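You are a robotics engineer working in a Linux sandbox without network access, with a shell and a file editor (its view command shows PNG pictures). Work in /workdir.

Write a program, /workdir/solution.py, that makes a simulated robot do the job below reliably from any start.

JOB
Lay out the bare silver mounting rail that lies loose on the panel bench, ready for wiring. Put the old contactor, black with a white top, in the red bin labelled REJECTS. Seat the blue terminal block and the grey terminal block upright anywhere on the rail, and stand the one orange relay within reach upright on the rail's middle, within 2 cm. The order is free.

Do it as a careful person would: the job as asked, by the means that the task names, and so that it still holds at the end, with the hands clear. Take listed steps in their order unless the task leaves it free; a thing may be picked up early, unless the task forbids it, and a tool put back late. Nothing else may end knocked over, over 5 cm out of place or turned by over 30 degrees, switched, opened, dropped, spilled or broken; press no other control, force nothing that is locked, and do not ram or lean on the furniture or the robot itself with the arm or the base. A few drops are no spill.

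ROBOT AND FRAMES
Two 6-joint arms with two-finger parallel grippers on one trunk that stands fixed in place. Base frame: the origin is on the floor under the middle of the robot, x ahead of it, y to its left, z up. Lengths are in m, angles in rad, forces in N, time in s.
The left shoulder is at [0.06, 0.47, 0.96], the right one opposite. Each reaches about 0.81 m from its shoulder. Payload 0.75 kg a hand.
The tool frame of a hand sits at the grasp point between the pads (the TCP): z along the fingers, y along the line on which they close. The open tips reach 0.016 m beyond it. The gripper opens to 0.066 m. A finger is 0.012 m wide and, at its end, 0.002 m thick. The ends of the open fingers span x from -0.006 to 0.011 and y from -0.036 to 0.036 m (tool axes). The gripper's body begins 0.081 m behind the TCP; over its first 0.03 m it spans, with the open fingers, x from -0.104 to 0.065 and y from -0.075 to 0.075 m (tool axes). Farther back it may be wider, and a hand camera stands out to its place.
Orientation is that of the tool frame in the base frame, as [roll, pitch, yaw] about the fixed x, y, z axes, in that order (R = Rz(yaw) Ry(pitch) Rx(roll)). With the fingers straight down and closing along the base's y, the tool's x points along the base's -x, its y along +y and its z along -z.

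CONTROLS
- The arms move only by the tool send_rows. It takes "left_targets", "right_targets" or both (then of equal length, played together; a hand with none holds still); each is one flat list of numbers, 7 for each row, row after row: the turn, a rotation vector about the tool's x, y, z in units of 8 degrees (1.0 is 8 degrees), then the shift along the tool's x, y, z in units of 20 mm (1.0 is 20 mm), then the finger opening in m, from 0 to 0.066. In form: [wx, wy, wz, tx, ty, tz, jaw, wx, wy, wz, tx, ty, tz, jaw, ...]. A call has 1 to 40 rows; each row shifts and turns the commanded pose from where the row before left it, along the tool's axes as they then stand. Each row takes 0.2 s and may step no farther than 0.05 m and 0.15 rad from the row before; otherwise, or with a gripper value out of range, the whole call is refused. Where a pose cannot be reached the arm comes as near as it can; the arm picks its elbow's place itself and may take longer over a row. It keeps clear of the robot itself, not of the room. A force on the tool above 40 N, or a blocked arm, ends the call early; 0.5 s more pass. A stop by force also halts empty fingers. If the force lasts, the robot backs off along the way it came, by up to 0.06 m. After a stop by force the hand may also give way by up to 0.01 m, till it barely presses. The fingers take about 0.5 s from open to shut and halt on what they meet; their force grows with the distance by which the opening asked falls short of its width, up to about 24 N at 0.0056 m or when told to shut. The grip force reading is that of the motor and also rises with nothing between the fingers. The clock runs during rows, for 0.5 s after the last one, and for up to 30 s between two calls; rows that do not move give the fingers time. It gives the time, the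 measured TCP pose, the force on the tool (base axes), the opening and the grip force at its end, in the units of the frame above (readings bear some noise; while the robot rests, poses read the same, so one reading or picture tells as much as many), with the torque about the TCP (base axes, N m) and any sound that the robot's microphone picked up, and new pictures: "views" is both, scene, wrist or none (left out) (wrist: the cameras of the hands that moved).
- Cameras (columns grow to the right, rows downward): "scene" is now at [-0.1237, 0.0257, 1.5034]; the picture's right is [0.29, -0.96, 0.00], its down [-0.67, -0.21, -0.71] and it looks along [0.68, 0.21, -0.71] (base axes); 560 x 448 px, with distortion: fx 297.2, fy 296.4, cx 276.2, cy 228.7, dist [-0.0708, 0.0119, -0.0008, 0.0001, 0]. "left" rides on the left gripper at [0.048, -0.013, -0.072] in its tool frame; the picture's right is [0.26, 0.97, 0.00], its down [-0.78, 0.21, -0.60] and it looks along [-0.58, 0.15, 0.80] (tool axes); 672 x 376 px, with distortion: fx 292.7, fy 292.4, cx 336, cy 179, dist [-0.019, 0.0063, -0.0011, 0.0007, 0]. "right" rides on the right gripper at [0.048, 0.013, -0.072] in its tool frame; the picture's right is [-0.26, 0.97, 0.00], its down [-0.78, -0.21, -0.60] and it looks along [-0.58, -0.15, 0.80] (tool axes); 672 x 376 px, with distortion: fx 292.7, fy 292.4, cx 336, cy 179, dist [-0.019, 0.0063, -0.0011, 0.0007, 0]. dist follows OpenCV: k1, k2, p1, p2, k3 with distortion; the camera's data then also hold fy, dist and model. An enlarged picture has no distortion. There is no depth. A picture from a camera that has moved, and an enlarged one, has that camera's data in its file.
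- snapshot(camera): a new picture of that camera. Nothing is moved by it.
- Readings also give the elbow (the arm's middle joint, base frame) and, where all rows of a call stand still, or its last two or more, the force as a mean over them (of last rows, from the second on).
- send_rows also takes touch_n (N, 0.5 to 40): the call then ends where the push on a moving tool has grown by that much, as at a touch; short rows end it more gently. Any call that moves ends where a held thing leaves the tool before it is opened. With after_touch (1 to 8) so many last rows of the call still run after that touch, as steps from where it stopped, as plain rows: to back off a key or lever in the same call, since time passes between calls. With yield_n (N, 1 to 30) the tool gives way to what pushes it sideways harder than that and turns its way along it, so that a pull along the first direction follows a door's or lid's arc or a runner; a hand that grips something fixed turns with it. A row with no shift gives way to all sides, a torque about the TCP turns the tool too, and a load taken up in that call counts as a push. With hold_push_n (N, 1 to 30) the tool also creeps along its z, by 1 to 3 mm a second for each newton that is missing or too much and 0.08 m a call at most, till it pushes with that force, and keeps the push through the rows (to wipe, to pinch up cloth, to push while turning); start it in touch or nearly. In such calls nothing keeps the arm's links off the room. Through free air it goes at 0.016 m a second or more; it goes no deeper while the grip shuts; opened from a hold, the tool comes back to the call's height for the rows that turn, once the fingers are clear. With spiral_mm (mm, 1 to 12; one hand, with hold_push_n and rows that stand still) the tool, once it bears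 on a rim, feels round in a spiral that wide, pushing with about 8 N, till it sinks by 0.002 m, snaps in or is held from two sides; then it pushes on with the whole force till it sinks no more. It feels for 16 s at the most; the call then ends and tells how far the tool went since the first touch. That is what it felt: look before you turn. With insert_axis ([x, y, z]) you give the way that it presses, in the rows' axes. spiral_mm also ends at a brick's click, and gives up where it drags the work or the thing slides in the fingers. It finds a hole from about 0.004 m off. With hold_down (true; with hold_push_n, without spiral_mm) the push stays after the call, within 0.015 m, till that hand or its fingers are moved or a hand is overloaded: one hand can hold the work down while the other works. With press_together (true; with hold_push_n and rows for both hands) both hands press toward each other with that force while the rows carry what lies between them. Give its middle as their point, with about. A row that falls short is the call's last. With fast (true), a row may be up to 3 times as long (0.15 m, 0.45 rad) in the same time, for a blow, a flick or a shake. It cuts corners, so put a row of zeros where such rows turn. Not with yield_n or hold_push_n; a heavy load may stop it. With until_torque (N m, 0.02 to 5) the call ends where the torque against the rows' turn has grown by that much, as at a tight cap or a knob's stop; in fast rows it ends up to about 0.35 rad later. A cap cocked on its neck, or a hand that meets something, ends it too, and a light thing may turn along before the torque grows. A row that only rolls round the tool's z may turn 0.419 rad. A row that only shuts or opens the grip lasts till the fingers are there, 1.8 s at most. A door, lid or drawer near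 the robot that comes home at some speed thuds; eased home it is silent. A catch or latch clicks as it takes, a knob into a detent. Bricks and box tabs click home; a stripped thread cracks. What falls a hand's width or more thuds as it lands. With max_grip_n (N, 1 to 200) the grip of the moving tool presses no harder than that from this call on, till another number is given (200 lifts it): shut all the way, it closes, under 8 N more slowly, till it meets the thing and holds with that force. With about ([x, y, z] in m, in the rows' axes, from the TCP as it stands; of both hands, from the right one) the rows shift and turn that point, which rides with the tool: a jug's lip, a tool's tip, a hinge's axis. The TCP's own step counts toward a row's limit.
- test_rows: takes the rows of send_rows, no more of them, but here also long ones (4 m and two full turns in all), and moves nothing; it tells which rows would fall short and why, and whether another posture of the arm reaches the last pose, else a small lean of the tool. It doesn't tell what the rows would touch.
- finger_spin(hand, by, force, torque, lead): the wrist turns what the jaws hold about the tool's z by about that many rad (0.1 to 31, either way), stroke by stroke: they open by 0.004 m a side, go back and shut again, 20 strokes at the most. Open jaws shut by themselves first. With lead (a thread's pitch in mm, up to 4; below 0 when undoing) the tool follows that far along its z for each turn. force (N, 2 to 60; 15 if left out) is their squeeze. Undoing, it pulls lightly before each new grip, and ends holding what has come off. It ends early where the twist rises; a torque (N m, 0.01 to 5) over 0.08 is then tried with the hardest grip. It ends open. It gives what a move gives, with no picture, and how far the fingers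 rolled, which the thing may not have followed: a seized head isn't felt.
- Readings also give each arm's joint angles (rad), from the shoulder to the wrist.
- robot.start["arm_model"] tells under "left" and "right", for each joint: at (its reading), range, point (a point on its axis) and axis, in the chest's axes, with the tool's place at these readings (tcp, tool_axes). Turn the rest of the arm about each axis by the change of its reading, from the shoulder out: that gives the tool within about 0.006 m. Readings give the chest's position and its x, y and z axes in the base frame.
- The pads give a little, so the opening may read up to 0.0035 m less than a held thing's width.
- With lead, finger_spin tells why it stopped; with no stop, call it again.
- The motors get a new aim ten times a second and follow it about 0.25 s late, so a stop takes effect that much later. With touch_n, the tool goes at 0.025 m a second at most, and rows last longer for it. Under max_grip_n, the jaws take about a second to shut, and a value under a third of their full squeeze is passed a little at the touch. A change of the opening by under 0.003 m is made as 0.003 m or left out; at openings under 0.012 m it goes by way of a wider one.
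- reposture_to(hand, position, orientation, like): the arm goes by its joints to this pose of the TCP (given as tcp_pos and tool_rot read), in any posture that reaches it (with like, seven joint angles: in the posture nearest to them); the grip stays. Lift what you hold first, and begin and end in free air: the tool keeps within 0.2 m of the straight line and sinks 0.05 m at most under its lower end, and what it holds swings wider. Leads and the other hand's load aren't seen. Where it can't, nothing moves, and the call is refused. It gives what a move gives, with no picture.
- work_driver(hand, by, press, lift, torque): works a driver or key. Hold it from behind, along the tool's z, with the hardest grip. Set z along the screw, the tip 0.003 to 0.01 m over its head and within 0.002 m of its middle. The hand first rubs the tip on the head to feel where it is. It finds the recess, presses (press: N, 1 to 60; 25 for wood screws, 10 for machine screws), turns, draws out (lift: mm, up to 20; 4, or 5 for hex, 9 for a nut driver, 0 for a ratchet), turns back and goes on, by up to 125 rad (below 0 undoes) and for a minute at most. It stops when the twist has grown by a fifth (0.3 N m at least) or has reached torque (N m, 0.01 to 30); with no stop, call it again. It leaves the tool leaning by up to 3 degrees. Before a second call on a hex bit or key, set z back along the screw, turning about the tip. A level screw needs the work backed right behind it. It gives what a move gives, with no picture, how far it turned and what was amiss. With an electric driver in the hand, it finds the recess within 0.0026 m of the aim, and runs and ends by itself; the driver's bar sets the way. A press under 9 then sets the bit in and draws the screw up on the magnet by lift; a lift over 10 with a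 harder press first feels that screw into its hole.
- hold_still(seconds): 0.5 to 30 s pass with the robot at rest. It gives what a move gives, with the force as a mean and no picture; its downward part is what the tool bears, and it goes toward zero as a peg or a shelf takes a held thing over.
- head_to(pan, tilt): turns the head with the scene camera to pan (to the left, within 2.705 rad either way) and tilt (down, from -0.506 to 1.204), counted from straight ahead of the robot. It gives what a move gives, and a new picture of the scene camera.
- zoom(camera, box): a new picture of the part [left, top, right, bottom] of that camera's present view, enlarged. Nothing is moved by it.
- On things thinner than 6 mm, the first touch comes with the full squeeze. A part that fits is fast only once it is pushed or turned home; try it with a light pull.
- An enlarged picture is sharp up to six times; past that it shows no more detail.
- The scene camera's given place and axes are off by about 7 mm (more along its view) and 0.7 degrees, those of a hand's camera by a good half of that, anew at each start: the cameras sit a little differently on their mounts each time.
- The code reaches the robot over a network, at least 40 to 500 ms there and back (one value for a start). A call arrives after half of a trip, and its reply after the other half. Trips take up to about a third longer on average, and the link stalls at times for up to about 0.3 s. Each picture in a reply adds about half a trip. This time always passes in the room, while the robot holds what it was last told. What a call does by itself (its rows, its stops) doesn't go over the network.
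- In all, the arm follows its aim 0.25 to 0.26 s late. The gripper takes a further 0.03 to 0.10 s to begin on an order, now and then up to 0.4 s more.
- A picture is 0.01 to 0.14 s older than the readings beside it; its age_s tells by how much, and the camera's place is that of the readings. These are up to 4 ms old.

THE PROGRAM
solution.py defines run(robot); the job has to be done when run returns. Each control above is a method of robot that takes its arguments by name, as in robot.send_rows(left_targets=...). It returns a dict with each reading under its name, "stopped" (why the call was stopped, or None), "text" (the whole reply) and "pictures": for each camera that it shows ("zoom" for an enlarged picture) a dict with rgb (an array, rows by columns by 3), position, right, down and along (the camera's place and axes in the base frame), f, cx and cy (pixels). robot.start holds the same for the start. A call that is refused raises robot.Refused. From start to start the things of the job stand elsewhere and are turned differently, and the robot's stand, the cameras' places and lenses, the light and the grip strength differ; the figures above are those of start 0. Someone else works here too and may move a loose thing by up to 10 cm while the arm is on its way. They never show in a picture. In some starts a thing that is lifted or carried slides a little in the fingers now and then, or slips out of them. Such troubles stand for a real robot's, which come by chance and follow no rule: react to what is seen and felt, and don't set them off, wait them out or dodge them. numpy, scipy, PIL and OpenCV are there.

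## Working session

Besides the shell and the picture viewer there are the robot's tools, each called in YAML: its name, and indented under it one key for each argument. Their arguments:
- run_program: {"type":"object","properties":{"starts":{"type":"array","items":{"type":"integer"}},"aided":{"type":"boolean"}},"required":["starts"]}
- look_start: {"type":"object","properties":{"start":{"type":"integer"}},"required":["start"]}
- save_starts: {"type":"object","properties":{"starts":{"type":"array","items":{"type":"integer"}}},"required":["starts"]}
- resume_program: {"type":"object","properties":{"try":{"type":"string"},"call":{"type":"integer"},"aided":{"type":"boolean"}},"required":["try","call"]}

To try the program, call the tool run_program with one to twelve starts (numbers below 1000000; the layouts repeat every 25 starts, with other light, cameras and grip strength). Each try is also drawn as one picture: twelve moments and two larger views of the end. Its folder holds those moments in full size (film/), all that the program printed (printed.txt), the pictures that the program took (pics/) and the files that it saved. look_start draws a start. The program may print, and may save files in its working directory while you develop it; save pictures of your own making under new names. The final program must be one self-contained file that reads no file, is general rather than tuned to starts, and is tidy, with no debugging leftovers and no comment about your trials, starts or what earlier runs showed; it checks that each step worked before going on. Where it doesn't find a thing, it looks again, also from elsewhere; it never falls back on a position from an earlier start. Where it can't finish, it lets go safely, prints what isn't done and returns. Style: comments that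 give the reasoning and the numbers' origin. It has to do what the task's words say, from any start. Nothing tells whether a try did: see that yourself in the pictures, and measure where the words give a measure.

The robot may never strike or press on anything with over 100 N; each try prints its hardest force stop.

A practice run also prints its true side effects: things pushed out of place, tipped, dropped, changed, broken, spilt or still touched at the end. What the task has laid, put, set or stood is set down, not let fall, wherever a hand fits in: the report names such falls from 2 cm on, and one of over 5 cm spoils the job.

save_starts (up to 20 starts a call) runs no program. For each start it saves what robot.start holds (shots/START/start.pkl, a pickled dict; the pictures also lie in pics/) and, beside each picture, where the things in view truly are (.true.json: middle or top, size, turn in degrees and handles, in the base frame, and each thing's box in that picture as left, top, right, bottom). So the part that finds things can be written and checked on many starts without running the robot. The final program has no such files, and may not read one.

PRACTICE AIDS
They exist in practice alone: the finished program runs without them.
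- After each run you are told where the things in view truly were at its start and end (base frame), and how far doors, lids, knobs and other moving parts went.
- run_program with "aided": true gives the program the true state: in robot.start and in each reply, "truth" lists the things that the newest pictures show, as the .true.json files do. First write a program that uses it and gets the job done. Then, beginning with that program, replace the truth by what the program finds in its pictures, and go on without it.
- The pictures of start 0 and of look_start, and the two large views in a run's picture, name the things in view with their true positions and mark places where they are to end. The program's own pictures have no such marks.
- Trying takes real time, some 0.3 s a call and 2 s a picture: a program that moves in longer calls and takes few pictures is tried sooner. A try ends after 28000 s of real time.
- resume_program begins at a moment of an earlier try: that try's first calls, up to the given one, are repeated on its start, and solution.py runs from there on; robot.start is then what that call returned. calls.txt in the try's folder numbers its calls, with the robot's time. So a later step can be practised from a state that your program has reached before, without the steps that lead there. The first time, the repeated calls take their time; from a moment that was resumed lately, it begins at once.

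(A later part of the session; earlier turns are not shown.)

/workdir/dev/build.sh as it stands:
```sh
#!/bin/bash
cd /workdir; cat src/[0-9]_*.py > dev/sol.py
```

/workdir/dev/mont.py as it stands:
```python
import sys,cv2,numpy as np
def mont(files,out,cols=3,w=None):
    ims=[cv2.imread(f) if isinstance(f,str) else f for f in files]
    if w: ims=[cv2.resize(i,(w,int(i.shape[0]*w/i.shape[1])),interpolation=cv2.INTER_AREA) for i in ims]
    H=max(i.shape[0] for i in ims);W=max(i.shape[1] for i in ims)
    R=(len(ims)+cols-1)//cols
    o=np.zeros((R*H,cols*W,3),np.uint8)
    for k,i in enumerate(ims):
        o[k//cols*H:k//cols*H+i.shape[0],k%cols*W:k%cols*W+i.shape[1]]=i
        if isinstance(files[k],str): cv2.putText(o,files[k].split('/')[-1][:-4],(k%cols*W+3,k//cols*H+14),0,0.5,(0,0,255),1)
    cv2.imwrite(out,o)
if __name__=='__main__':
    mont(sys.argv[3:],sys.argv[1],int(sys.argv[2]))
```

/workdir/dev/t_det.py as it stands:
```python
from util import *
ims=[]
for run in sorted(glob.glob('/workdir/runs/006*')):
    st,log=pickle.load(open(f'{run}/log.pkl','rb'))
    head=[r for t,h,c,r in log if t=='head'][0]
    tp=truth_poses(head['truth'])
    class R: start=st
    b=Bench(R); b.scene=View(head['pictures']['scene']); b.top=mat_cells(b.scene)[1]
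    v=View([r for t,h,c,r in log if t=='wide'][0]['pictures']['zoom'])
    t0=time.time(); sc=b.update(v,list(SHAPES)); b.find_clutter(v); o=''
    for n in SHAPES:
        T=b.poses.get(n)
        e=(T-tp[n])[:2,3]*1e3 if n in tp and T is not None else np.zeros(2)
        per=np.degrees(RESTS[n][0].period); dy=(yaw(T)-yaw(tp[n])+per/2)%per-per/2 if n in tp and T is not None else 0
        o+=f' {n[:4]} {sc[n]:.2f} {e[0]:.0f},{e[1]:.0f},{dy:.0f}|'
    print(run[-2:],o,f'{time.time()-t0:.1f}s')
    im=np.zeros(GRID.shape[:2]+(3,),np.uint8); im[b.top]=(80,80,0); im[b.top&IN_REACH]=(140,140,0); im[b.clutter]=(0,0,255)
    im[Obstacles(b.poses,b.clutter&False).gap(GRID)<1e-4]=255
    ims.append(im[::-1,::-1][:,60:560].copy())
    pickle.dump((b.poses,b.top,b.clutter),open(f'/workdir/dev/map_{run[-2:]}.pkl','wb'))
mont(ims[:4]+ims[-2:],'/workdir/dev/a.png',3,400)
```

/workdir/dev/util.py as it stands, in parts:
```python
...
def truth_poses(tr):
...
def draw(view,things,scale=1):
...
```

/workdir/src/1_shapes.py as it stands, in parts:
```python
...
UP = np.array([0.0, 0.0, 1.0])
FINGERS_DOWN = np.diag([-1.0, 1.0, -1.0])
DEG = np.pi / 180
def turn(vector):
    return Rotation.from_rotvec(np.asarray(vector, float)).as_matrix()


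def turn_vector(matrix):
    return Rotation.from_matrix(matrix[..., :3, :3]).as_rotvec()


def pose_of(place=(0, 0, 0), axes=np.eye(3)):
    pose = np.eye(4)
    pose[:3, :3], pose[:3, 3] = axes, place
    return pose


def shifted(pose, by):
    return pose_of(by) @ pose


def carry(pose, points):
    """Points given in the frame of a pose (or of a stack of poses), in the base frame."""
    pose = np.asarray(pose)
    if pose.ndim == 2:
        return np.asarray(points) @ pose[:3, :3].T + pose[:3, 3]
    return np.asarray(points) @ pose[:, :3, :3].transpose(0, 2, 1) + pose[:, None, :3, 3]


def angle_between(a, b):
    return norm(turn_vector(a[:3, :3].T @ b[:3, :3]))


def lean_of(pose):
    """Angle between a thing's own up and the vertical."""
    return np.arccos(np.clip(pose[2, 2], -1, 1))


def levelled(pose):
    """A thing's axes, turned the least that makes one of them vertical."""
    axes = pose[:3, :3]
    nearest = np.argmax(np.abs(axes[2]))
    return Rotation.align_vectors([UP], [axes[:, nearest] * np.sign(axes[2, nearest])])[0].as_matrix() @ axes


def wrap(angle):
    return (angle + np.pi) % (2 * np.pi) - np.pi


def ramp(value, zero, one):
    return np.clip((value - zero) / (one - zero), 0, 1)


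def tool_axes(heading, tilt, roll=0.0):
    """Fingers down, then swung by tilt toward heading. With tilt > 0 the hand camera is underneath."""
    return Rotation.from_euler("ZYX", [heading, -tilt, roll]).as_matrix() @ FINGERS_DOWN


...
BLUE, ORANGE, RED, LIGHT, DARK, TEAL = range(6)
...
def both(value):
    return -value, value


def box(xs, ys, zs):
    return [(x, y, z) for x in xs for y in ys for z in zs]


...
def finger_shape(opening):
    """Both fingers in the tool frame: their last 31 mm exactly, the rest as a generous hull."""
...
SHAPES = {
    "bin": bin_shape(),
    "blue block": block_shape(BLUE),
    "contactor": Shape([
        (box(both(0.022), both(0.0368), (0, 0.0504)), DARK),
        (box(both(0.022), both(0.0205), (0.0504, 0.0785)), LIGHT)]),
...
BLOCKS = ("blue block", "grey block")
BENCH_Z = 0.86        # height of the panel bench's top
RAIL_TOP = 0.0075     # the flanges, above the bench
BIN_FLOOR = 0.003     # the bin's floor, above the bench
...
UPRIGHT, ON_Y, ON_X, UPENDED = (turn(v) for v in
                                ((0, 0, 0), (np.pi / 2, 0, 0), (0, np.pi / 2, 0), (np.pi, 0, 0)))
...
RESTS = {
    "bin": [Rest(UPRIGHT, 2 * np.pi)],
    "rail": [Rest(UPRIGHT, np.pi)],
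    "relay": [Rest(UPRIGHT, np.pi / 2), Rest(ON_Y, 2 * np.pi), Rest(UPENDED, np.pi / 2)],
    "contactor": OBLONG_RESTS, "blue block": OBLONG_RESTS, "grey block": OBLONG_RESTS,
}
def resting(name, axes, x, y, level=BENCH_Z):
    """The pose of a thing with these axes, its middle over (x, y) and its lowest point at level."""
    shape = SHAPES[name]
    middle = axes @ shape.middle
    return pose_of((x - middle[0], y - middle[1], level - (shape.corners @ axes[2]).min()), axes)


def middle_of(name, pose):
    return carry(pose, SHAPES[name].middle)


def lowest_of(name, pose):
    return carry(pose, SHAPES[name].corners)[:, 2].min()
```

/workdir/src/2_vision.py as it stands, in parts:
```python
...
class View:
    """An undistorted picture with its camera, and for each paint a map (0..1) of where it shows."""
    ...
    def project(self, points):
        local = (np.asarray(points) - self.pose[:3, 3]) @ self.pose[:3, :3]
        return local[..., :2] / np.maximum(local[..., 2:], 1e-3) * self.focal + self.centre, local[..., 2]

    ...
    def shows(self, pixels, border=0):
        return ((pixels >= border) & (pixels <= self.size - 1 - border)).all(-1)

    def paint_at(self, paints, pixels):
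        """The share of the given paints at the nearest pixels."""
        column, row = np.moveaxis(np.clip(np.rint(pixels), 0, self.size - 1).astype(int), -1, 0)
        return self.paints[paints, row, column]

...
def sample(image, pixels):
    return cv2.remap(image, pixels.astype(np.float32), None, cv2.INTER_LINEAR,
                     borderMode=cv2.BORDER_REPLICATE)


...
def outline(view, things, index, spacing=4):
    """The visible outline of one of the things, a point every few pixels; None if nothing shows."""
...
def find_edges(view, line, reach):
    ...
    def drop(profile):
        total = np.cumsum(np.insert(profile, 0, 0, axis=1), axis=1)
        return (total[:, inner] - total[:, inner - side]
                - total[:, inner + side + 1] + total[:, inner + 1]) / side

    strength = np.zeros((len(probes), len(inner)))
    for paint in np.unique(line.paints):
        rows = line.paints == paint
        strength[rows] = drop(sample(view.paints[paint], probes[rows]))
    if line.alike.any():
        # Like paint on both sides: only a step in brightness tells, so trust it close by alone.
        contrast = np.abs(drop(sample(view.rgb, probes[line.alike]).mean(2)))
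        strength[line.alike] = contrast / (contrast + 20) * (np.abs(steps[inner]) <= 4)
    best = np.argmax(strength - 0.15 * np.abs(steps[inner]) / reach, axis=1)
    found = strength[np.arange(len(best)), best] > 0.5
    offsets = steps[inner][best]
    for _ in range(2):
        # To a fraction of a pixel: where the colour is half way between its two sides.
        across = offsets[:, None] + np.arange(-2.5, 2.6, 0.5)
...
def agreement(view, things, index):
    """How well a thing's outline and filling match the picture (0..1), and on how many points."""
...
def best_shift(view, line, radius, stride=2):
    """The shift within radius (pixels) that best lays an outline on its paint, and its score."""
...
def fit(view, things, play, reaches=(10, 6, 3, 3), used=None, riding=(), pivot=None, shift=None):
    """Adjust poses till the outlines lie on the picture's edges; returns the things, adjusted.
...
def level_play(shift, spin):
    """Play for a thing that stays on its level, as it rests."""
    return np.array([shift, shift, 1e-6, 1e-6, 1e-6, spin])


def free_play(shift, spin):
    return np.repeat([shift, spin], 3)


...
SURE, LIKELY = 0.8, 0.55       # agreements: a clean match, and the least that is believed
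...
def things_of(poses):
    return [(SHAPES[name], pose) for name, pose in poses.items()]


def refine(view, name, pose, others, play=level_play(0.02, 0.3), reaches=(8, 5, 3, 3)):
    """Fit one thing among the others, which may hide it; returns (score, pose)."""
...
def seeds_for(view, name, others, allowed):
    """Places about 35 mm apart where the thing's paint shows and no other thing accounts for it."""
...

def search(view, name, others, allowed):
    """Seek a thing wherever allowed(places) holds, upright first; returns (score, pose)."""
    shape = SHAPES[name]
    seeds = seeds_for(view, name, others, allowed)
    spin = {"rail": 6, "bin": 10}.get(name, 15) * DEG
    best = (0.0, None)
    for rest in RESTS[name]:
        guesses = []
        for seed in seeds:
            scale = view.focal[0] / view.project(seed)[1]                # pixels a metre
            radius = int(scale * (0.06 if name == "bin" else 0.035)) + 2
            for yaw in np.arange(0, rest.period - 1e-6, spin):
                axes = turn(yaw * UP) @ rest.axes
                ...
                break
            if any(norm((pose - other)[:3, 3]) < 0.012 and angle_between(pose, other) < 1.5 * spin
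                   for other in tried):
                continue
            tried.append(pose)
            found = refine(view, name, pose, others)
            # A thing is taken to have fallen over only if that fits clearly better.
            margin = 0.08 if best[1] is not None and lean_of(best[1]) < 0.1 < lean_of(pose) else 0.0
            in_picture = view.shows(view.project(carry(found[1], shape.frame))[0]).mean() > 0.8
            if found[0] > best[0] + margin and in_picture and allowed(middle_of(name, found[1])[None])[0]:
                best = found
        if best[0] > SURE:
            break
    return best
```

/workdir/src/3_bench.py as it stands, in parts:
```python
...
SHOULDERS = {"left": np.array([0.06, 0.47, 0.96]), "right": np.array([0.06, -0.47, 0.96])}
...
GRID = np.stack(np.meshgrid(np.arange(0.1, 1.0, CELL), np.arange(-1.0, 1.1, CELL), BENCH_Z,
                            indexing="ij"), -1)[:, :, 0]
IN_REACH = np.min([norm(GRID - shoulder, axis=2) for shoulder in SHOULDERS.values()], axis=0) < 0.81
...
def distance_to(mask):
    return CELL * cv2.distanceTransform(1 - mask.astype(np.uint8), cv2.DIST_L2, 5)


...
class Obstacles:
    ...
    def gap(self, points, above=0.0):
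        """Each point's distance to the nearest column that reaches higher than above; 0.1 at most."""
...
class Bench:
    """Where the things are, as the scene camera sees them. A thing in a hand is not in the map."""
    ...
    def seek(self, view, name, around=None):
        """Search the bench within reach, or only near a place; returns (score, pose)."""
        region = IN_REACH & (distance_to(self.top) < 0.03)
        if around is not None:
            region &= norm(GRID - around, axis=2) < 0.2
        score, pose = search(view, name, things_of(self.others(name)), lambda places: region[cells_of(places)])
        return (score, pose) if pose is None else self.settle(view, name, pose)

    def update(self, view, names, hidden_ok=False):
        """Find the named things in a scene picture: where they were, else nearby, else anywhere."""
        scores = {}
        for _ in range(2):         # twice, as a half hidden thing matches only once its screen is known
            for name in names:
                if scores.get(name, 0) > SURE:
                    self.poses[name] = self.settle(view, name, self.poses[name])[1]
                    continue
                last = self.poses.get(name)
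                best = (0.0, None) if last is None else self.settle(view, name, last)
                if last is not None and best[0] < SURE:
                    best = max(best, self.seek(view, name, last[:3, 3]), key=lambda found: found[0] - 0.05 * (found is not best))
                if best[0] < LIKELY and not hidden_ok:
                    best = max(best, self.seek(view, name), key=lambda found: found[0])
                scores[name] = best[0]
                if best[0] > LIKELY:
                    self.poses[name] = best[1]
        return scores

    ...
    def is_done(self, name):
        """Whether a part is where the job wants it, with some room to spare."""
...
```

```bash
cd /workdir/dev && cat > t1.py <<'E'
from util import *
ims=[]
for s in (29,33):
    st,log=pickle.load(open(f'/workdir/runs/006_start{s}/log.pkl','rb'))
    head=[r for t,h,c,r in log if t=='head'][0]
    print([(t['name'],t.get('centre'),t['yaw']) for t in head['truth'] if 'block' in t['name']])
    P,top,cl=pickle.load(open(f'map_{s}.pkl','rb'))
    v=View([r for t,h,c,r in log if t=='wide'][0]['pictures']['zoom'])
    ims.append(draw(v,things_of(P),3)[250:850,600:1400]); print(P['grey block'].round(2).tolist())
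ims+=[cv2.resize(cv2.imread('a.png'),(800,320))]
mont(ims[:2],'b.png',2)
cv2.imwrite('b.png',np.vstack([cv2.imread('b.png'),cv2.resize(cv2.imread('a.png'),(1600,500))]))
E
OMP_NUM_THREADS=1 python3 t1.py
```

```text
[('terminal block', [0.421, 0.013, 0.882], -14.0), ('terminal block', [0.608, -0.256, 0.882], -168.0)]
[[-0.87, -0.5, -0.0, 0.55], [0.5, -0.87, -0.0, -0.36], [-0.0, -0.0, 1.0, 0.86], [0.0, 0.0, 0.0, 1.0]]
[('terminal block', [0.373, 0.052, 0.882], 16.0), ('terminal block', [0.659, -0.093, 0.882], 7.0)]
[[0.99, -0.13, -0.0, 0.68], [0.13, 0.99, 0.0, -0.1], [0.0, -0.0, 1.0, 0.86], [0.0, 0.0, 0.0, 1.0]]
```

View /workdir/dev/b.png

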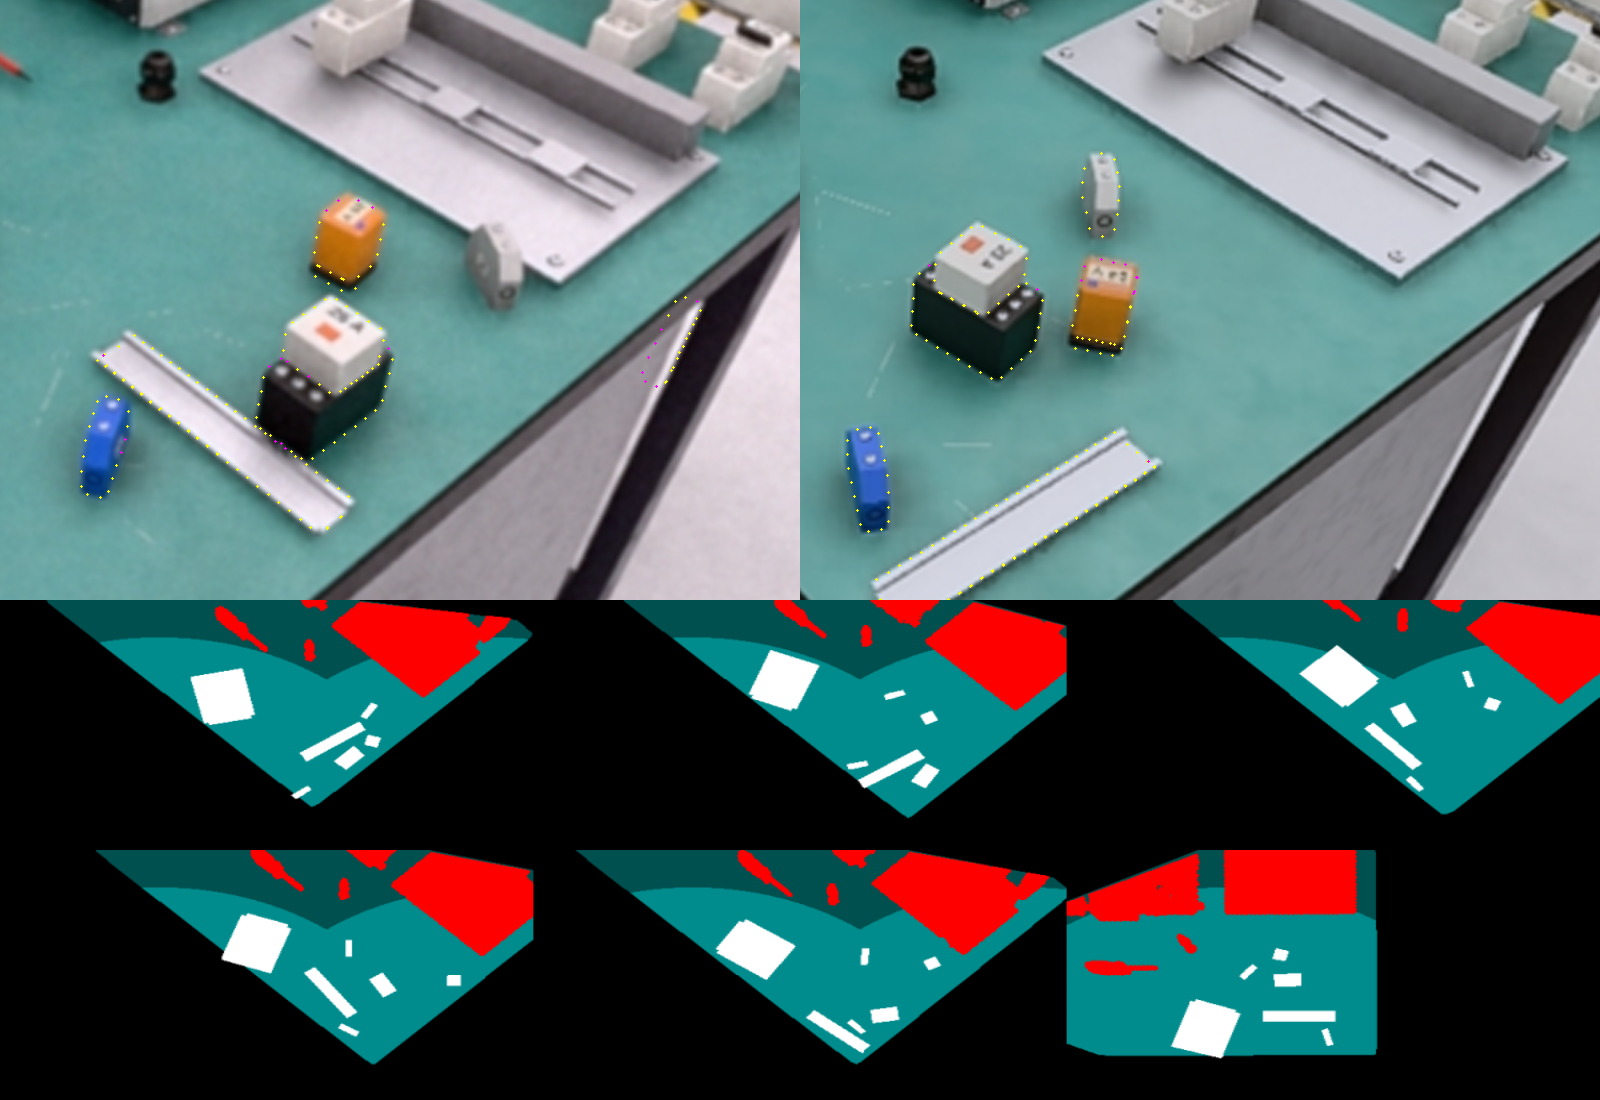

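```bash
cd /workdir && python3 - <<'E'
p='src/2_vision.py'; s=open(p).read()
s=s.replace('''    if line.alike.any():
        # Like paint''','''    if reach <= 4:
        # Labels reach up to some edges; there it is enough that the mat begins.
        strength = np.maximum(strength, -0.8 * drop(sample(view.paints[TEAL], probes)))
    if line.alike.any():
        # Like paint''')
s=s.replace('''def search(view, name, others, allowed):
    """Seek a thing wherever allowed(places) holds, upright first; returns (score, pose)."""
    shape = SHAPES[name]
    seeds = seeds_for(view, name, others, allowed)
''','''def stands_out(view, name, pose, others):
    """Whether a match lies within the picture and has mat (or bin) about it, unlike a patch of floor."""
    line = outline(view, [(SHAPES[name], pose)] + others, 0)
    if line is None or view.shows(view.project(carry(pose, SHAPES[name].frame))[0]).mean() < 0.8:
        return False
    beyond = line.pixels + 3 * line.normals
    return (view.paint_at(TEAL, beyond) + view.paint_at(RED, beyond)).mean() > 0.15


def search(view, name, others, allowed):
    """Seek a thing wherever allowed(places) holds, upright first; returns (score, pose)."""
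    shape = SHAPES[name]
    seeds = seeds_for(view, name, others, allowed)
''')
s=s.replace('''            in_picture = view.shows(view.project(carry(found[1], shape.frame))[0]).mean() > 0.8
            if found[0] > best[0] + margin and in_picture and allowed(middle_of(name, found[1])[None])[0]:
''','''            if (found[0] > best[0] + margin and allowed(middle_of(name, found[1])[None])[0]
                    and stands_out(view, name, found[1], others)):
''')
open(p,'w').write(s)
p='src/3_bench.py'; s=open(p).read()
s=s.replace("distance_to(self.top) < 0.03)","distance_to(self.top) < 0.012)")
s=s.replace('''                    best = max(best, self.seek(view, name, last[:3, 3]), key=lambda found: found[0] - 0.05 * (found is not best))
''','''                    nearby = self.seek(view, name, last[:3, 3])
                    best = nearby if nearby[0] > best[0] + 0.05 else best
''')
open(p,'w').write(s)
E
cat > src/4_hand.py <<'E'


# ---------------------------------------------------------------- arms and hands

UPPER_ARM, FOREARM, WRIST_TO_TCP = 0.306, 0.300, 0.2       # from the robot's arm model
FULL_REACH = 0.6         # shoulder to wrist, just short of a straight elbow
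OPEN = 0.066
CARRY_STEP, FREE_STEP = 0.02, 0.035                         # longest shift in one row
TRAVEL_GAP = 0.035       # kept from all things on the way; more than the map's and arms' errors


class Trouble(Exception):
    """A step did not go as planned."""


class Slipped(Trouble):
    """The held thing has left the fingers."""


def skin(xs, ys, zs):
    """Points on the surface of a box, at most 18 mm apart."""
    grid = np.array(box(*(np.linspace(low, high, int((high - low) / 0.018) + 2) for low, high in (xs, ys, zs))))
    return grid[((grid == grid.min(0)) | (grid == grid.max(0))).any(1)]


# The gripper in the tool frame, from the given spans and from pictures of it: housing, side bracket,
# wrist, and the camera (wide enough for either hand's).
HAND_BODY = np.concatenate([
    skin(both(0.025), both(0.08), (-0.11, -0.075)),
    skin((-0.115, -0.06), both(0.025), (-0.145, -0.095)),
    skin((-0.06, 0.025), both(0.03), (-0.17, -0.12)),
    skin((0.042, 0.066), both(0.025), (-0.092, -0.068))])


def hand_gaps(tools, opening, obstacles):
    """For a stack of tool poses, the least room about the fingers and about the gripper's body."""
    fingers = carry(tools, np.concatenate([
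        np.linspace(*solid.reshape(2, -1, 3)[:, :4], 3).reshape(-1, 3) for solid in finger_shape(opening).solids]))
    body = carry(tools, HAND_BODY)
    # Height is known best, so fingertips may come closer to the bench than to a thing. The body's
    # points are sparse and its size is less sure, hence its 8 mm of allowance.
    return (np.minimum(obstacles.gap(fingers), 3 * (fingers[..., 2] - BENCH_Z - 0.0015)).min(1),
            np.minimum(obstacles.gap(body), body[..., 2] - BENCH_Z).min(1) - 0.008)


def backed(tools, distance):
    """Tool poses drawn back along the fingers."""
    return tools @ pose_of((0, 0, -distance))


def glide(start, end, shoulder):
    """Close poses from start to end. The heading never swings through the wrist's dead angle."""
    angles = []
    for pose in (start, end):
        heading, pitch, roll = Rotation.from_matrix(pose[:3, :3] @ FINGERS_DOWN).as_euler("ZYX")
        outward = np.arctan2(*(pose[:2, 3] - shoulder[:2])[::-1])
        angles.append(np.array([outward + wrap(heading - outward), -pitch, roll]))
    count = int(max(norm((end - start)[:3, 3]) / 0.01, np.abs(angles[1] - angles[0]).max() / 0.05)) + 2
    return np.array([pose_of(place, tool_axes(*three)) for place, three in
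                     zip(np.linspace(start[:3, 3], end[:3, 3], count), np.linspace(*angles, count))])


class Hand:
    """One arm. Its poses are those of the real hand in the bench's map, not the readings."""

    def __init__(self, robot, side, bench):
        self.robot, self.side, self.bench = robot, side, bench
        self.shoulder = SHOULDERS[side]
        sign = np.sign(self.shoulder[1])
        # Parked, the arm is out of the scene camera's way; the gate leads there round the shoulder.
        self.gate = pose_of((0.38, 0.47 * sign, 1.14), FINGERS_DOWN)
        self.parking = pose_of((0.2, 0.77 * sign, 1.14), tool_axes(65 * DEG * sign, 0))
        self.error = np.eye(4)       # from reading to map, in axes that turn with the arm
        self.opening = OPEN
        self.held = None             # name of the thing in the fingers
        self.grip = None             # its pose in the tool frame
        self.note(robot.start)
        self.mount = inv(self.reading) @ View(robot.start["pictures"][side]).pose

    def note(self, reply):
        self.reading = pose_of(reply[f"{self.side}_tcp_pos"],
                               Rotation.from_euler("xyz", reply[f"{self.side}_tool_rot"]).as_matrix())
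        self.width = reply[f"{self.side}_width"]

    # ------------------------------------------------------------ readings, map and reach

    def arm_frames(self, tools):
        """Frames at the TCP whose x points away from the shoulder; the arm's sag is steady in them."""
        outward = np.arctan2(tools[..., 1, 3] - self.shoulder[1], tools[..., 0, 3] - self.shoulder[0])
        frames = tools.copy()
        frames[..., :3, :3] = turn(outward[..., None] * UP)
        return frames

    @property
    def pose(self):
        frame = self.arm_frames(self.reading)
        return frame @ self.error @ inv(frame) @ self.reading

    def readings_for(self, tools):
        frames = self.arm_frames(tools)
        return frames @ inv(self.error) @ inv(frames) @ tools

    def wrist_of(self, tools):
        """From the shoulder to the wrist, as the readings will have it."""
        return backed(self.readings_for(tools), WRIST_TO_TCP)[..., :3, 3] - self.shoulder

    def within_reach(self, tools):
        """The poses, each drawn level toward the shoulder as far as it takes to reach it."""
        wrist = self.wrist_of(tools)
        most = np.sqrt(np.maximum(FULL_REACH ** 2 - wrist[..., 2:] ** 2, 0))
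        tools = tools.copy()
        tools[..., :2, 3] -= wrist[..., :2] * np.maximum(1 - most / norm(wrist[..., :2], axis=-1, keepdims=True), 0)
        return tools

    def wrist_angles(self, tools):
        """Roll, bend and spin of the wrist for a stack of poses, with the elbow up."""
        wrist, readings = self.wrist_of(tools), self.readings_for(tools)
        distance = np.minimum(norm(wrist, axis=1, keepdims=True), FULL_REACH)
        toward = wrist / norm(wrist, axis=1, keepdims=True)
        elbow_axis = np.cross(UP, toward)
        elbow_axis /= norm(elbow_axis, axis=1, keepdims=True)
        cosine = np.clip((FOREARM ** 2 + distance ** 2 - UPPER_ARM ** 2) / (2 * FOREARM * distance), -1, 1)
        forearm = toward * cosine + np.cross(elbow_axis, toward) * np.sqrt(1 - cosine ** 2)
        bend_axis = np.cross(forearm, readings[:, :3, 2])
        bend_axis /= norm(bend_axis, axis=1, keepdims=True) + 1e-9
        pairs = (elbow_axis, bend_axis), (forearm, readings[:, :3, 2]), (bend_axis, readings[:, :3, 1])
        return [np.arccos(np.clip((a * b).sum(1), -1, 1)) for a, b in pairs]

    # ------------------------------------------------------------ moving

    def send(self, rows, **options):
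        """Play rows of (turn, shift) in the tool's axes; returns the last reply."""
        flat = [float(v) for spin, shift in rows for v in (*spin / (8 * DEG), *shift / 0.02, self.opening)]
        for first in range(0, len(flat), 280):                 # 40 rows a call
            reply = self.robot.send_rows(**{f"{self.side}_targets": flat[first:first + 280]}, **options)
            self.note(reply)
            if self.held and self.width < NARROWEST_HOLD:
                raise Slipped(f"the {self.held} slipped out")
            if reply["stopped"]:
                if "touch_n" in options:
                    break
                raise Trouble(f"the {self.side} arm stopped: {reply['stopped']}")
        return reply

    def follow(self, path, step=None, **options):
        """Go along close poses that begin at the hand's own, starting and ending gently."""
        step = step or (CARRY_STEP if self.held else FREE_STEP)
        path = self.readings_for(path)
        hops = inv(path[:-1]) @ path[1:]
        # A turn of 0.11 rad counts as one step, which keeps within the 0.15 rad allowed.
        lengths = np.maximum(norm(hops[:, :3, 3], axis=1) / step, norm(turn_vector(hops), axis=1) / 0.11)
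        marks = np.concatenate([[0], np.cumsum(lengths + 1e-6)])
        count = int(marks[-1]) + 3
        speeds = np.minimum(np.minimum(np.arange(count) + 1, count - np.arange(count)) / 3, 1)
        places = np.interp(np.cumsum(speeds) / speeds.sum() * marks[-1], marks, np.arange(len(path)))
        rows, last = [], path[0]
        for place in places:
            index = min(int(place), len(hops) - 1)
            share = place - index
            pose = path[index] @ pose_of(share * hops[index, :3, 3], turn(share * turn_vector(hops[index])))
            hop = inv(last) @ pose
            rows.append((turn_vector(hop), hop[:3, 3]))
            last = pose
        return self.send(rows, **options)

    def go(self, *poses, **options):
        stops = [self.pose, *poses]
        legs = [glide(a, b, self.shoulder) for a, b in zip(stops, stops[1:])]
        path = np.concatenate(legs)
        path[1:] = self.within_reach(path[1:])
        return self.follow(path, **options)

    def home_in(self, pose, **options):
        """Go to a pose and make up for what the soft joints fall short by."""
        for _ in range(4):
            self.go(pose, **options)
            if norm((self.pose - pose)[:3, 3]) < 0.0015 and angle_between(self.pose, pose) < 1.5 * DEG:
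                break

    def gaps(self, tools, obstacles):
        """The least room about the hand and what it holds, for a stack of poses."""
        gaps = np.minimum(*hand_gaps(tools, round(self.width, 3), obstacles))
        if self.held:
            load = carry(tools @ self.grip, SHAPES[self.held].frame)
            gaps = np.minimum(gaps, np.minimum(obstacles.gap(load), load[..., 2] - BENCH_Z).min(1))
        return gaps

    def lifted_clear(self, pose, gap):
        """The pose, raised till there is this much room about the hand."""
        poses = self.within_reach(np.array([shifted(pose, rise * UP) for rise in np.arange(0, 0.2, 0.005)]))
        return poses[np.argmax(np.minimum(self.gaps(poses, self.bench.obstacles()), gap))]

    def travel(self, pose):
        """Up, across and down to a pose, no higher than it takes to keep clear."""
        obstacles, start = self.bench.obstacles(), self.pose
        ends = np.array([start, pose])
        end_gaps = self.gaps(ends, obstacles)
        for height in np.arange(ends[:, 2, 3].min(), 1.16, 0.01):
            over = [shifted(end, max(height - end[2, 3], 0) * UP) for end in ends]
            across = self.within_reach(glide(*over, self.shoulder))
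            # Near either end the room may shrink to what there is at that end.
            wanted = end_gaps + 0.4 * norm(across[:, None, :3, 3] - ends[:, :3, 3], axis=2) - 0.003
            if (self.gaps(across, obstacles) >= np.minimum(wanted.min(1), TRAVEL_GAP)).all():
                break
        else:
            over = [shifted(end, max(1.16 - end[2, 3], 0) * UP) for end in ends]
        self.go(*over, pose)

    def is_parked(self):
        return norm((self.reading - self.parking)[:3, 3]) < 0.08

    def come_out(self, pose):
        """Travel to a pose over the bench; from the parking place, by the gate and from above."""
        if self.is_parked():
            self.go(self.gate, shifted(pose, max(1.08 - pose[2, 3], 0) * UP), pose)
        else:
            self.travel(pose)

    def park(self):
        if not self.is_parked():
            start = self.pose
            by_gate = [self.gate] if abs(start[1, 3]) < 0.55 or start[2, 3] < 1.08 else []
            self.go(shifted(start, max(1.08 - start[2, 3], 0) * UP), *by_gate, self.parking)

    def set_fingers(self, opening):
        self.opening = opening
        self.send([(np.zeros(3), np.zeros(3))] * 4)

    # ------------------------------------------------------------ seeing

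    def picture(self):
        """A new picture of the hand camera, with the camera's pose in the tool frame."""
        view = View(self.send([(np.zeros(3), np.zeros(3))], views="wrist")["pictures"][self.side])
        view.pose = self.mount
        return view

    def calibrate(self):
        """The camera sits some millimetres off its given place: find it by the open fingers."""
        view = self.picture()
        fingers = [(finger_shape(round(self.width, 4)), np.eye(4))]
        fit(view, fingers, {"camera": free_play(0.004, 0.001)}, (30, 20, 10, 6, 3))
        if agreement(view, fingers, 0)[0] > LIKELY:
            self.mount = view.pose

    def find_grip(self, view):
        """Fit the held thing in the tool frame, since it may have slid; returns the agreement."""
        to_tool = inv(self.pose)
        others = [(finger_shape(round(self.width, 4)), np.eye(4))]
        others += [(shape, to_tool @ pose) for shape, pose in things_of(self.bench.poses)]
        # Flat between the pads, it can shift along them and swing about their axis, but little else.
        play = np.array([0.006, 0.002, 0.006, 0.02, 0.15, 0.02])
        best = refine(view, self.held, self.grip, others, play, (14, 8, 5, 3, 3))
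        if best[0] < SURE:
            for swing in np.array([0, 12, -12, 24, -24, 40, -40]) * DEG:
                guess = pose_of(axes=turn((0, swing, 0))) @ self.grip
                things = [(SHAPES[self.held], guess)] + others
                line = outline(view, things, 0)
                if line is not None:
                    guess = fit(view, things, {0: play}, (), [0], shift=best_shift(view, line, 60, 3)[0])[0][1]
                    found = refine(view, self.held, guess, others, play, (20, 12, 8, 5, 3, 3))
                    best = found if found[0] > best[0] + 0.05 else best
        if best[0] > LIKELY - 0.1:
            self.grip = best[1]
        return best[0]

    def look(self, focus, far=False):
        """Find the hand in the map by its camera, chiefly by one thing; returns each seen thing's agreement.

        From afar the estimate may be off by 40 mm and 6 degrees (the errors of the scene camera and
        of the arm together); after a first look, by a few millimetres.
        """
        view = self.picture()
        if self.held:
            self.find_grip(view)
        names, guess = list(self.bench.poses), self.pose
        first = things_of(self.bench.poses) + [(finger_shape(round(self.width, 4)), guess)]
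        if self.held:
            first.append((SHAPES[self.held], guess @ self.grip))
        riding = range(len(names), len(first))
        view.pose = guess @ self.mount
        chief, pivot = names.index(focus), guess[:3, 3]
        shifts = [None]
        line = outline(view, first, chief)
        if line is not None:
            depth = np.median(view.project(carry(first[chief][1], line.points))[1])
            radius = int(view.focal[0] * (0.045 if far else 0.015) / depth)
            shifts.append(best_shift(view, line, radius, 2 + radius // 40)[0])
        camera_play = {"camera": free_play(0.012, 0.04) if far else free_play(0.004, 0.012)}
        play = {**camera_play, **{k: level_play(0.002, 0.03) for k in range(len(names))}}
        best = None
        for shift in shifts[::-1] if far else shifts:
            view.pose, things = guess @ self.mount, first
            if shift is not None:
                things = fit(view, things, camera_play, (12,), [chief], riding, pivot, shift)
            things = fit(view, things, play, (20, 12, 8, 5, 3, 3) if far else (12, 8, 5, 3, 3), None, riding, pivot)
            matches = {name: agreement(view, things, k) for k, name in enumerate(names)}
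            scores = {name: score for name, (score, count) in matches.items() if count >= 25}
            worth = scores.get(focus, 0) + np.mean([*scores.values()] or [0])
            if best is None or worth > best[0]:
                best = worth, scores, things, view.pose
            if min(scores.values(), default=0) > LIKELY + 0.1 and scores.get(focus, 0) > SURE:
                break
        _, scores, things, view.pose = best
        self.view = view
        if scores.get(focus, 0) > LIKELY:
            frame = self.arm_frames(self.reading)
            self.error = inv(frame) @ view.pose @ inv(self.mount) @ inv(self.reading) @ frame
            self.bench.poses.update({name: things[names.index(name)][1] for name in scores if scores[name] > LIKELY})
        return scores
E
cat > src/5_plan.py <<'E'


# ---------------------------------------------------------------- planning
# A cost of about 1 is a slight drawback; inf rules a choice out.

PAD_X = 0.003            # the pads' middle, along the tool's x
NARROWEST_HOLD = 0.009   # fingers that read less hold nothing: the thinnest part is 16 mm
FINGER_ROOM = 0.024      # the fingers open this much wider than the thing
BY_WAY_COST = 14         # for setting a thing down on the way and taking it anew
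MAX_LEAN = 52 * DEG      # beyond this the hand's camera meets the bench

Grasp = namedtuple("Grasp", "tool width cost")       # tool: the tool's pose in the thing's frame

# Where a part can be gripped: the axis across which the fingers close, height above its foot, width,
# cost. A block's ends leave only 5 mm of room a side; the contactor hangs best from its white top.
BLOCK_GRIPS = [(1, 0.025, 0.016, 0), (0, 0.015, 0.056, 3)]
GRIPS = {
    "blue block": BLOCK_GRIPS, "grey block": BLOCK_GRIPS,
    "relay": [(0, 0.030, 0.035, 0), (1, 0.030, 0.035, 0)],
    "contactor": [(0, 0.058, 0.044, 0), (1, 0.066, 0.041, 1), (0, 0.038, 0.044, 1)],
}


def grasps_for(name):
    """Each grip from all round its axis, and with the pads' middle or (costlier) their very tips."""
    grasps = []
    for axis, height, width, cost in GRIPS[name]:
        for facing in (0, np.pi):
            heading = facing + (np.pi / 2 if axis == 0 else 0)
            for tilt in np.arange(-180, 180, 10) * DEG:
                for depth, extra in ((0.006, 0), (0.010, 1.5), (0.014, 5)):
                    tool = pose_of(height * UP, tool_axes(heading, tilt)) @ pose_of((-PAD_X, 0, -depth))
                    grasps.append(Grasp(tool, width, cost + extra))
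    return grasps


def opening_for(width):
    return min(width + FINGER_ROOM, OPEN)


def crowding(gap, least, ample):
    return np.where(gap < least, np.inf, 8 * ramp(gap, ample, least) ** 2)


def station_costs(hand, name, poses, grasps, obstacles):
    """The cost of having the thing in each grasp (columns) at each of its poses (rows)."""
    tools = (poses[:, None] @ np.array([grasp.tool for grasp in grasps])).reshape(-1, 4, 4)
    station, which = np.divmod(np.arange(len(tools)), len(grasps))
    costs = np.full(len(tools), np.inf)
    live = np.flatnonzero((lean_of(tools @ pose_of(axes=FINGERS_DOWN)) < MAX_LEAN) & (np.abs(tools[:, 2, 1]) < 0.35))
    if not len(live):
        return costs.reshape(len(poses), -1)
    tools = tools[live]
    # The arm must also reach the pose from which it comes straight down: into the bin, over its wall.
    in_bin = np.array([abs(lowest_of(name, pose) - BENCH_Z - BIN_FLOOR) < 0.001 for pose in poses])
    above = tools.copy()
    above[:, 2, 3] += np.where(in_bin[station[live]], 0.085, 0.035)
    reach = norm(hand.wrist_of(above), axis=1)
    roll, bend, spin = hand.wrist_angles(tools)
    middles = carry(poses, SHAPES[name].middle[None])[station[live], 0]
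    cost = (np.where(reach > FULL_REACH, np.inf, 3 * ramp(reach, 0.57, FULL_REACH) ** 2)
            + np.where((bend > 2.05) | (bend < 0.35) | (roll > 1.6) | (spin > 2.7), np.inf, 0.3 * spin)
            + 2 * (lean_of(tools @ pose_of(axes=FINGERS_DOWN)) / MAX_LEAN) ** 2
            + 60 * norm((middles - carry(tools, [(PAD_X, 0, 0.006)])[:, 0])[:, :2], axis=1))    # it would swing
    openings = np.array([opening_for(grasp.width) for grasp in grasps])[which[live]]
    for opening in np.unique(openings):
        chosen = np.flatnonzero((openings == opening) & np.isfinite(cost))
        for part in np.array_split(chosen, len(chosen) // 1000 + 1) if len(chosen) else ():
            fingers, body = np.min([hand_gaps(backed(tools[part], back), opening, obstacles)
                                    for back in (0, 0.02, 0.04)], axis=0)
            cost[part] += crowding(fingers, 0.003, 0.018) + crowding(body, 0.002, 0.03)
    costs[live] = cost
    return costs.reshape(len(poses), -1)


def room_costs(name, poses, obstacles, least, ample):
    """The cost of how near the thing itself comes to others at each pose."""
    points = carry(poses, SHAPES[name].frame)
    return crowding(obstacles.gap(points, above=points[..., 2].min() + 0.003).min(1), least, ample)


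def goals_for(name, bench, axes, obstacles):
    """The poses in which the job wants a thing (now lying with these axes), and their costs."""
    if name == "contactor":
        rests = [(UPRIGHT, 0)] + ([(axes, 4)] if axes[2, 2] < 0.5 else [])
        base, choices = bench.poses["bin"], [
            (resting(name, turn(yaw * UP) @ rest, x, y, BIN_FLOOR), cost)
            for rest, cost in rests for yaw in np.arange(0, 360, 15) * DEG
            for x in np.linspace(-0.032, 0.032, 5) for y in np.linspace(-0.04, 0.04, 5)]
    elif name == "relay":
        base, choices = bench.poses["rail"], [
            (pose_of(RAIL_TOP * UP, turn(quarter * np.pi / 2 * UP)), 0) for quarter in range(4)]
    else:
        # Blocks stand across the rail, as they are wired, between the relay's place and an end.
        base, choices = bench.poses["rail"], [
            (pose_of((side * along, 0, RAIL_TOP), turn(facing * np.pi / 2 * UP)), cost)
            for along, cost in ((0.05, 4), (0.06, 1), (0.07, 0), (0.078, 1.5))
            for side in (1, -1) for facing in (1, -1)]
    poses = base @ np.array([pose for pose, _ in choices])
    costs = np.array([cost for _, cost in choices]) + room_costs(name, poses, obstacles, 0.008, 0.025)
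    return poses[np.isfinite(costs)], costs[np.isfinite(costs)]


def spots_for(name, bench, axes, obstacles):
    """Poses on free mat, well in from the bench's edge, and their costs. An upended thing is laid flat."""
    free = (distance_to(~bench.top) > 0.05) & IN_REACH & (obstacles.gap(GRID) > 0.045)
    rests = [(UPRIGHT, 0)] + ([(rest.axes, 10) for rest in RESTS[name][1:-1]] if axes[2, 2] < 0.5 else [])
    choices = [(resting(name, turn(yaw * UP) @ rest, x, y), cost) for x, y, _ in GRID[::12, ::12][free[::12, ::12]]
               for rest, cost in rests for yaw in np.arange(0, 360, 20) * DEG]
    if not choices:
        return np.zeros((0, 4, 4)), np.zeros(0)
    poses = np.array([pose for pose, _ in choices])
    costs = np.array([cost for _, cost in choices]) + room_costs(name, poses, obstacles, 0.02, 0.05)
    return poses[np.isfinite(costs)], costs[np.isfinite(costs)]


Move = namedtuple("Move", "cost hand grasp goal")


class Planner:
    """Chooses how to move one thing from where it is: straight to a goal, or to a spot on the way."""

    def __init__(self, name, pose, bench, hands):
        self.name, self.pose, self.bench, self.hands = name, pose, bench, hands
        self.obstacles = bench.obstacles(without=name)
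        self.grasps = grasps_for(name)
        self.goals = goals_for(name, bench, levelled(pose), self.obstacles)

    def costs(self, hand, poses, grasps):
        return station_costs(hand, self.name, poses, grasps, self.obstacles)

    def best_of(self, starts, poses, pose_costs):
        """The cheapest move to one of the poses; starts lists (hand, grasps, their costs so far)."""
        best = Move(np.inf, None, None, None)
        ways = 4 * norm((poses - self.pose)[:, :2, 3], axis=1)
        for hand, grasps, so_far in starts:
            if len(grasps) and len(poses):
                total = self.costs(hand, poses, grasps) + so_far + (pose_costs + ways)[:, None]
                row, column = np.unravel_index(total.argmin(), total.shape)
                if total[row, column] < best.cost:
                    best = Move(total[row, column], hand, grasps[column], poses[row])
        return best

    def onward_costs(self, spots):
        """For each spot, the cost of the best move from there to a goal."""
        goals, goal_costs = self.goals
        if not len(goals):
            return np.full(len(spots), 60.0)
        # With no such move, a spot nearer to the goal is still some gain.
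        onward = 60 + 40 * norm(spots[:, :2, 3] - goals[:, :2, 3].mean(0), axis=1)
        for hand in self.hands:
            ends = (self.costs(hand, goals, self.grasps) + goal_costs[:, None]).min(0)
            ends += [grasp.cost for grasp in self.grasps]
            good = [k for k in np.argsort(ends)[:16] if np.isfinite(ends[k])]
            if good:
                from_spots = self.costs(hand, spots, [self.grasps[k] for k in good])
                onward = np.minimum(onward, (from_spots + ends[good]).min(1))
        return onward

    def choose(self, starts):
        direct = self.best_of(starts, *self.goals)
        if direct.cost < BY_WAY_COST + 8:
            return direct
        spots, costs = spots_for(self.name, self.bench, levelled(self.pose), self.obstacles)
        if not len(spots):
            return direct
        by_way = self.best_of(starts, spots, costs + BY_WAY_COST + self.onward_costs(spots))
        return by_way if by_way.cost < direct.cost else direct

    def from_bench(self, failed=()):
        """The best move with any hand and grasp; tool poses like those that failed cost more."""
        starts = []
        for hand in self.hands:
            costs = self.costs(hand, self.pose[None], self.grasps)[0]
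            for k in np.flatnonzero(np.isfinite(costs)):
                costs[k] += self.grasps[k].cost + 3 * sum(
                    angle_between(self.pose @ self.grasps[k].tool, tool) < 25 * DEG for tool in failed)
            good = [k for k in np.argsort(costs)[:60] if np.isfinite(costs[k])]
            starts.append((hand, [self.grasps[k] for k in good], costs[good]))
        return self.choose(starts)

    def in_hand(self, hand):
        """The best move for a thing as the hand now holds it."""
        return self.choose([(hand, [Grasp(inv(hand.grip), hand.width, 0)], 0)])
E
python3 - <<'E'
p='/workdir/src/1_shapes.py'; s=open(p).read()
s=s.replace("np.arccos(np.clip(pose[2, 2], -1, 1))","np.arccos(np.clip(pose[..., 2, 2], -1, 1))")
open(p,'w').write(s)
p='/workdir/src/4_hand.py'; s=open(p).read()
s=s.replace("OPEN = 0.066\n","OPEN = 0.066\nNARROWEST_HOLD = 0.009   # fingers that read less hold nothing: the thinnest part is 16 mm\n")
open(p,'w').write(s)
p='/workdir/src/5_plan.py'; s=open(p).read()
s=s.replace("NARROWEST_HOLD = 0.009   # fingers that read less hold nothing: the thinnest part is 16 mm\n","")
open(p,'w').write(s)
E
bash dev/build.sh; cd dev; OMP_NUM_THREADS=1 python3 t_det.py
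cat > t_plan.py <<'E'
from util import *
import json
extra={0:(0.651,0.287,102),1:(0.724,0.213,67),2:(0.704,0.15,134),6:(0.715,0.334,165)}
P0,top,cl=pickle.load(open('map_25.pkl','rb'))
for s in [int(a) for a in sys.argv[1:]] or range(25):
    th={}
    for c in ['scene','left','right']:
        for t in json.load(open(f'../shots/{s}/pics/000_{c}.true.json'))['things']: th[(t['name'],tuple(t.get('centre',t.get('top',()))))]=t
    tp=truth_poses(th.values())
    if 'bin' not in tp:
        x,y,a=extra.get(s,(0.68,0.25,17*s)); tp['bin']=pose_of((x,y,BENCH_Z),turn((0,0,a*DEG)))
    class R: start=pickle.load(open(f'../shots/{s}/start.pkl','rb'))
    b=Bench(R); b.poses=tp; b.top=top if s!=12 else pickle.load(open('map_37.pkl','rb'))[1]
    hands=[Hand(R,k,b) for k in SHOULDERS]; o='';t0=time.time()
    for n in('contactor','relay')+BLOCKS:
        o+=' | '+n[:3]
        for k in range(3):
            m=Planner(n,b.poses[n],b,hands).from_bench()
            if m.hand is None: o+=' NONE';break
            T=b.poses[n]@m.grasp.tool
            o+=f' {m.hand.side[0]}{m.cost:.0f}/w{m.grasp.width*1e3:.0f}/{np.degrees(np.arcsin(T[2,0]))*-1:.0f}'
            b.poses[n]=m.goal
            if b.is_done(n): break
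    print(s,o,f'{time.time()-t0:.0f}s',flush=True)
E
OMP_NUM_THREADS=1 python3 t_plan.py
```

```text
25  bin 0.99 0,0,0| blue 1.00 -2,2,0| cont 0.84 -1,1,-0| rela 1.00 -2,0,0| rail 0.97 -1,2,0| grey 1.00 -0,1,0| 4.1s
26  bin 0.96 -16,2,1| blue 1.00 -10,4,-0| cont 0.85 -7,6,1| rela 0.97 -12,8,0| rail 0.98 -9,5,0| grey 1.00 -15,7,3| 3.3s
27  bin 0.73 18,-1,1| blue 0.95 4,-6,1| cont 0.99 14,-5,1| rela 1.00 11,-12,-1| rail 0.97 7,-7,-0| grey 0.87 20,-12,2| 5.6s
28  bin 0.91 2,10,0| blue 1.00 4,9,0| cont 0.99 4,11,-1| rela 1.00 4,13,-0| rail 1.00 4,9,1| grey 1.00 2,8,-3| 3.7s
29  bin 0.85 12,3,1| blue 0.89 11,1,2| cont 0.96 10,-1,0| rela 1.00 11,-0,-0| rail 0.95 10,-0,0| grey 0.80 9,-0,1| 2.9s
30  bin 0.91 0,0,0| blue 0.95 1,11,2| cont 0.91 1,10,0| rela 0.92 1,9,-1| rail 0.97 2,10,-0| grey 1.00 4,11,1| 4.0s
31  bin 1.00 0,0,0| blue 1.00 -3,-4,0| cont 0.99 -1,-5,0| rela 1.00 0,-7,2| rail 1.00 -2,-5,-0| grey 0.95 0,-7,-1| 3.5s
33  bin 0.91 0,0,0| blue 1.00 17,-1,-0| cont 1.00 19,-1,-1| rela 1.00 19,-2,-2| rail 0.99 15,-0,-0| grey 1.00 24,-3,0| 4.1s
34  bin 0.90 -2,10,0| blue 1.00 1,6,0| cont 0.99 4,6,0| rela 0.92 5,6,-1| rail 0.97 1,9,1| grey 1.00 2,8,-1| 3.3s
35  bin 0.92 0,0,0| blue 1.00 -23,4,0| cont 0.99 -22,10,1| rela 0.96 -23,13,1| rail 0.96 -16,7,0| grey 1.00 -25,6,0| 4.5s
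36  bin 0.85 6,15,0| blue 1.00 6,12,1| cont 0.96 6,12,1| rela 0.83 7,15,1| rail 1.00 6,11,0| grey 1.00 7,16,3| 3.7s
37  bin 1.00 6,-6,0| blue 1.00 8,-6,3| cont 0.96 10,-6,-1| rela 0.94 12,-5,-1| rail 1.00 9,-7,0| grey 0.89 11,-6,-0| 4.2s
0  | con l5/w44/30 | rel r2/w35/20 | blu r3/w16/30 | gre r23/w56/30 r2/w16/20 1s
1  | con r25/w44/30 l10/w41/40 | rel r2/w35/20 | blu r3/w16/-10 | gre r18/w56/40 1s
2  | con l10/w41/-50 | rel r3/w35/20 | blu r1/w16/-10 | gre r20/w16/40 l2/w16/20 1s
3  | con r19/w44/20 l4/w44/40 | rel r2/w35/20 | blu r1/w16/-0 | gre r30/w16/50 l3/w16/30 2s
4  | con l11/w44/50 | rel r5/w35/30 | blu l2/w16/30 | gre r2/w16/10 0s
5  | con l3/w41/10 | rel r2/w35/20 | blu l3/w16/30 | gre r28/w56/40 l3/w16/20 1s
6  | con l5/w41/40 | rel r4/w35/30 | blu l1/w16/10 | gre r9/w56/40 0s
7  | con l10/w41/50 | rel r4/w35/40 | blu l1/w16/10 | gre NONE 1s
8  | con l5/w41/40 | rel r2/w35/20 | blu l1/w16/-0 | gre r24/w16/50 r1/w16/10 1s
9  | con l12/w44/-50 | rel r12/w35/40 | blu l1/w16/-0 | gre r6/w16/40 0s
10  | con r22/w41/30 l5/w41/40 | rel r1/w35/10 | blu l2/w16/-0 | gre l29/w56/40 r4/w16/40 2s
11  | con l5/w44/30 | rel r7/w35/30 | blu r5/w56/-0 | gre NONE 1s
12  | con l1/w44/-0 | rel l1/w35/10 | blu l1/w16/-0 | gre l1/w16/-0 1s
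13  | con l16/w41/-50 | rel r1/w35/10 | blu l2/w16/20 | gre r7/w56/30 0s
14  | con l8/w41/40 | rel r2/w35/30 | blu l2/w16/-0 | gre r35/w16/-40 r2/w16/20 1s
15  | con r25/w41/-40 l4/w44/40 | rel r2/w35/30 | blu l1/w16/-0 | gre NONE 2s
16  | con l4/w44/40 | rel r83/w35/40 r82/w35/40 r82/w35/40 | blu l3/w16/20 | gre NONE 2s
17  | con l6/w41/50 | rel r22/w35/50 r3/w35/30 | blu l1/w16/20 | gre r15/w56/40 1s
18  | con r19/w44/30 l2/w44/20 | rel r7/w35/30 | blu l3/w16/20 | gre r2/w16/10 2s
19  | con l9/w41/-50 | rel r2/w35/20 | blu r1/w16/10 | gre l36/w56/-40 l2/w16/30 1s
20  | con r20/w44/30 l5/w41/40 | rel r3/w35/30 | blu l8/w16/30 | gre NONE 2s
21  | con l5/w41/40 | rel r17/w35/30 l1/w35/20 | blu l2/w16/-0 | gre l38/w16/50 l8/w56/10 1s
22  | con l7/w44/40 | rel r10/w35/30 | blu l1/w16/10 | gre r8/w56/30 0s
23  | con l5/w41/30 | rel r2/w35/30 | blu l2/w16/-0 | gre r2/w16/30 0s
24  | con r9/w41/50 | rel r6/w35/-0 | blu r2/w16/10 | gre r21/w56/30 0s
```

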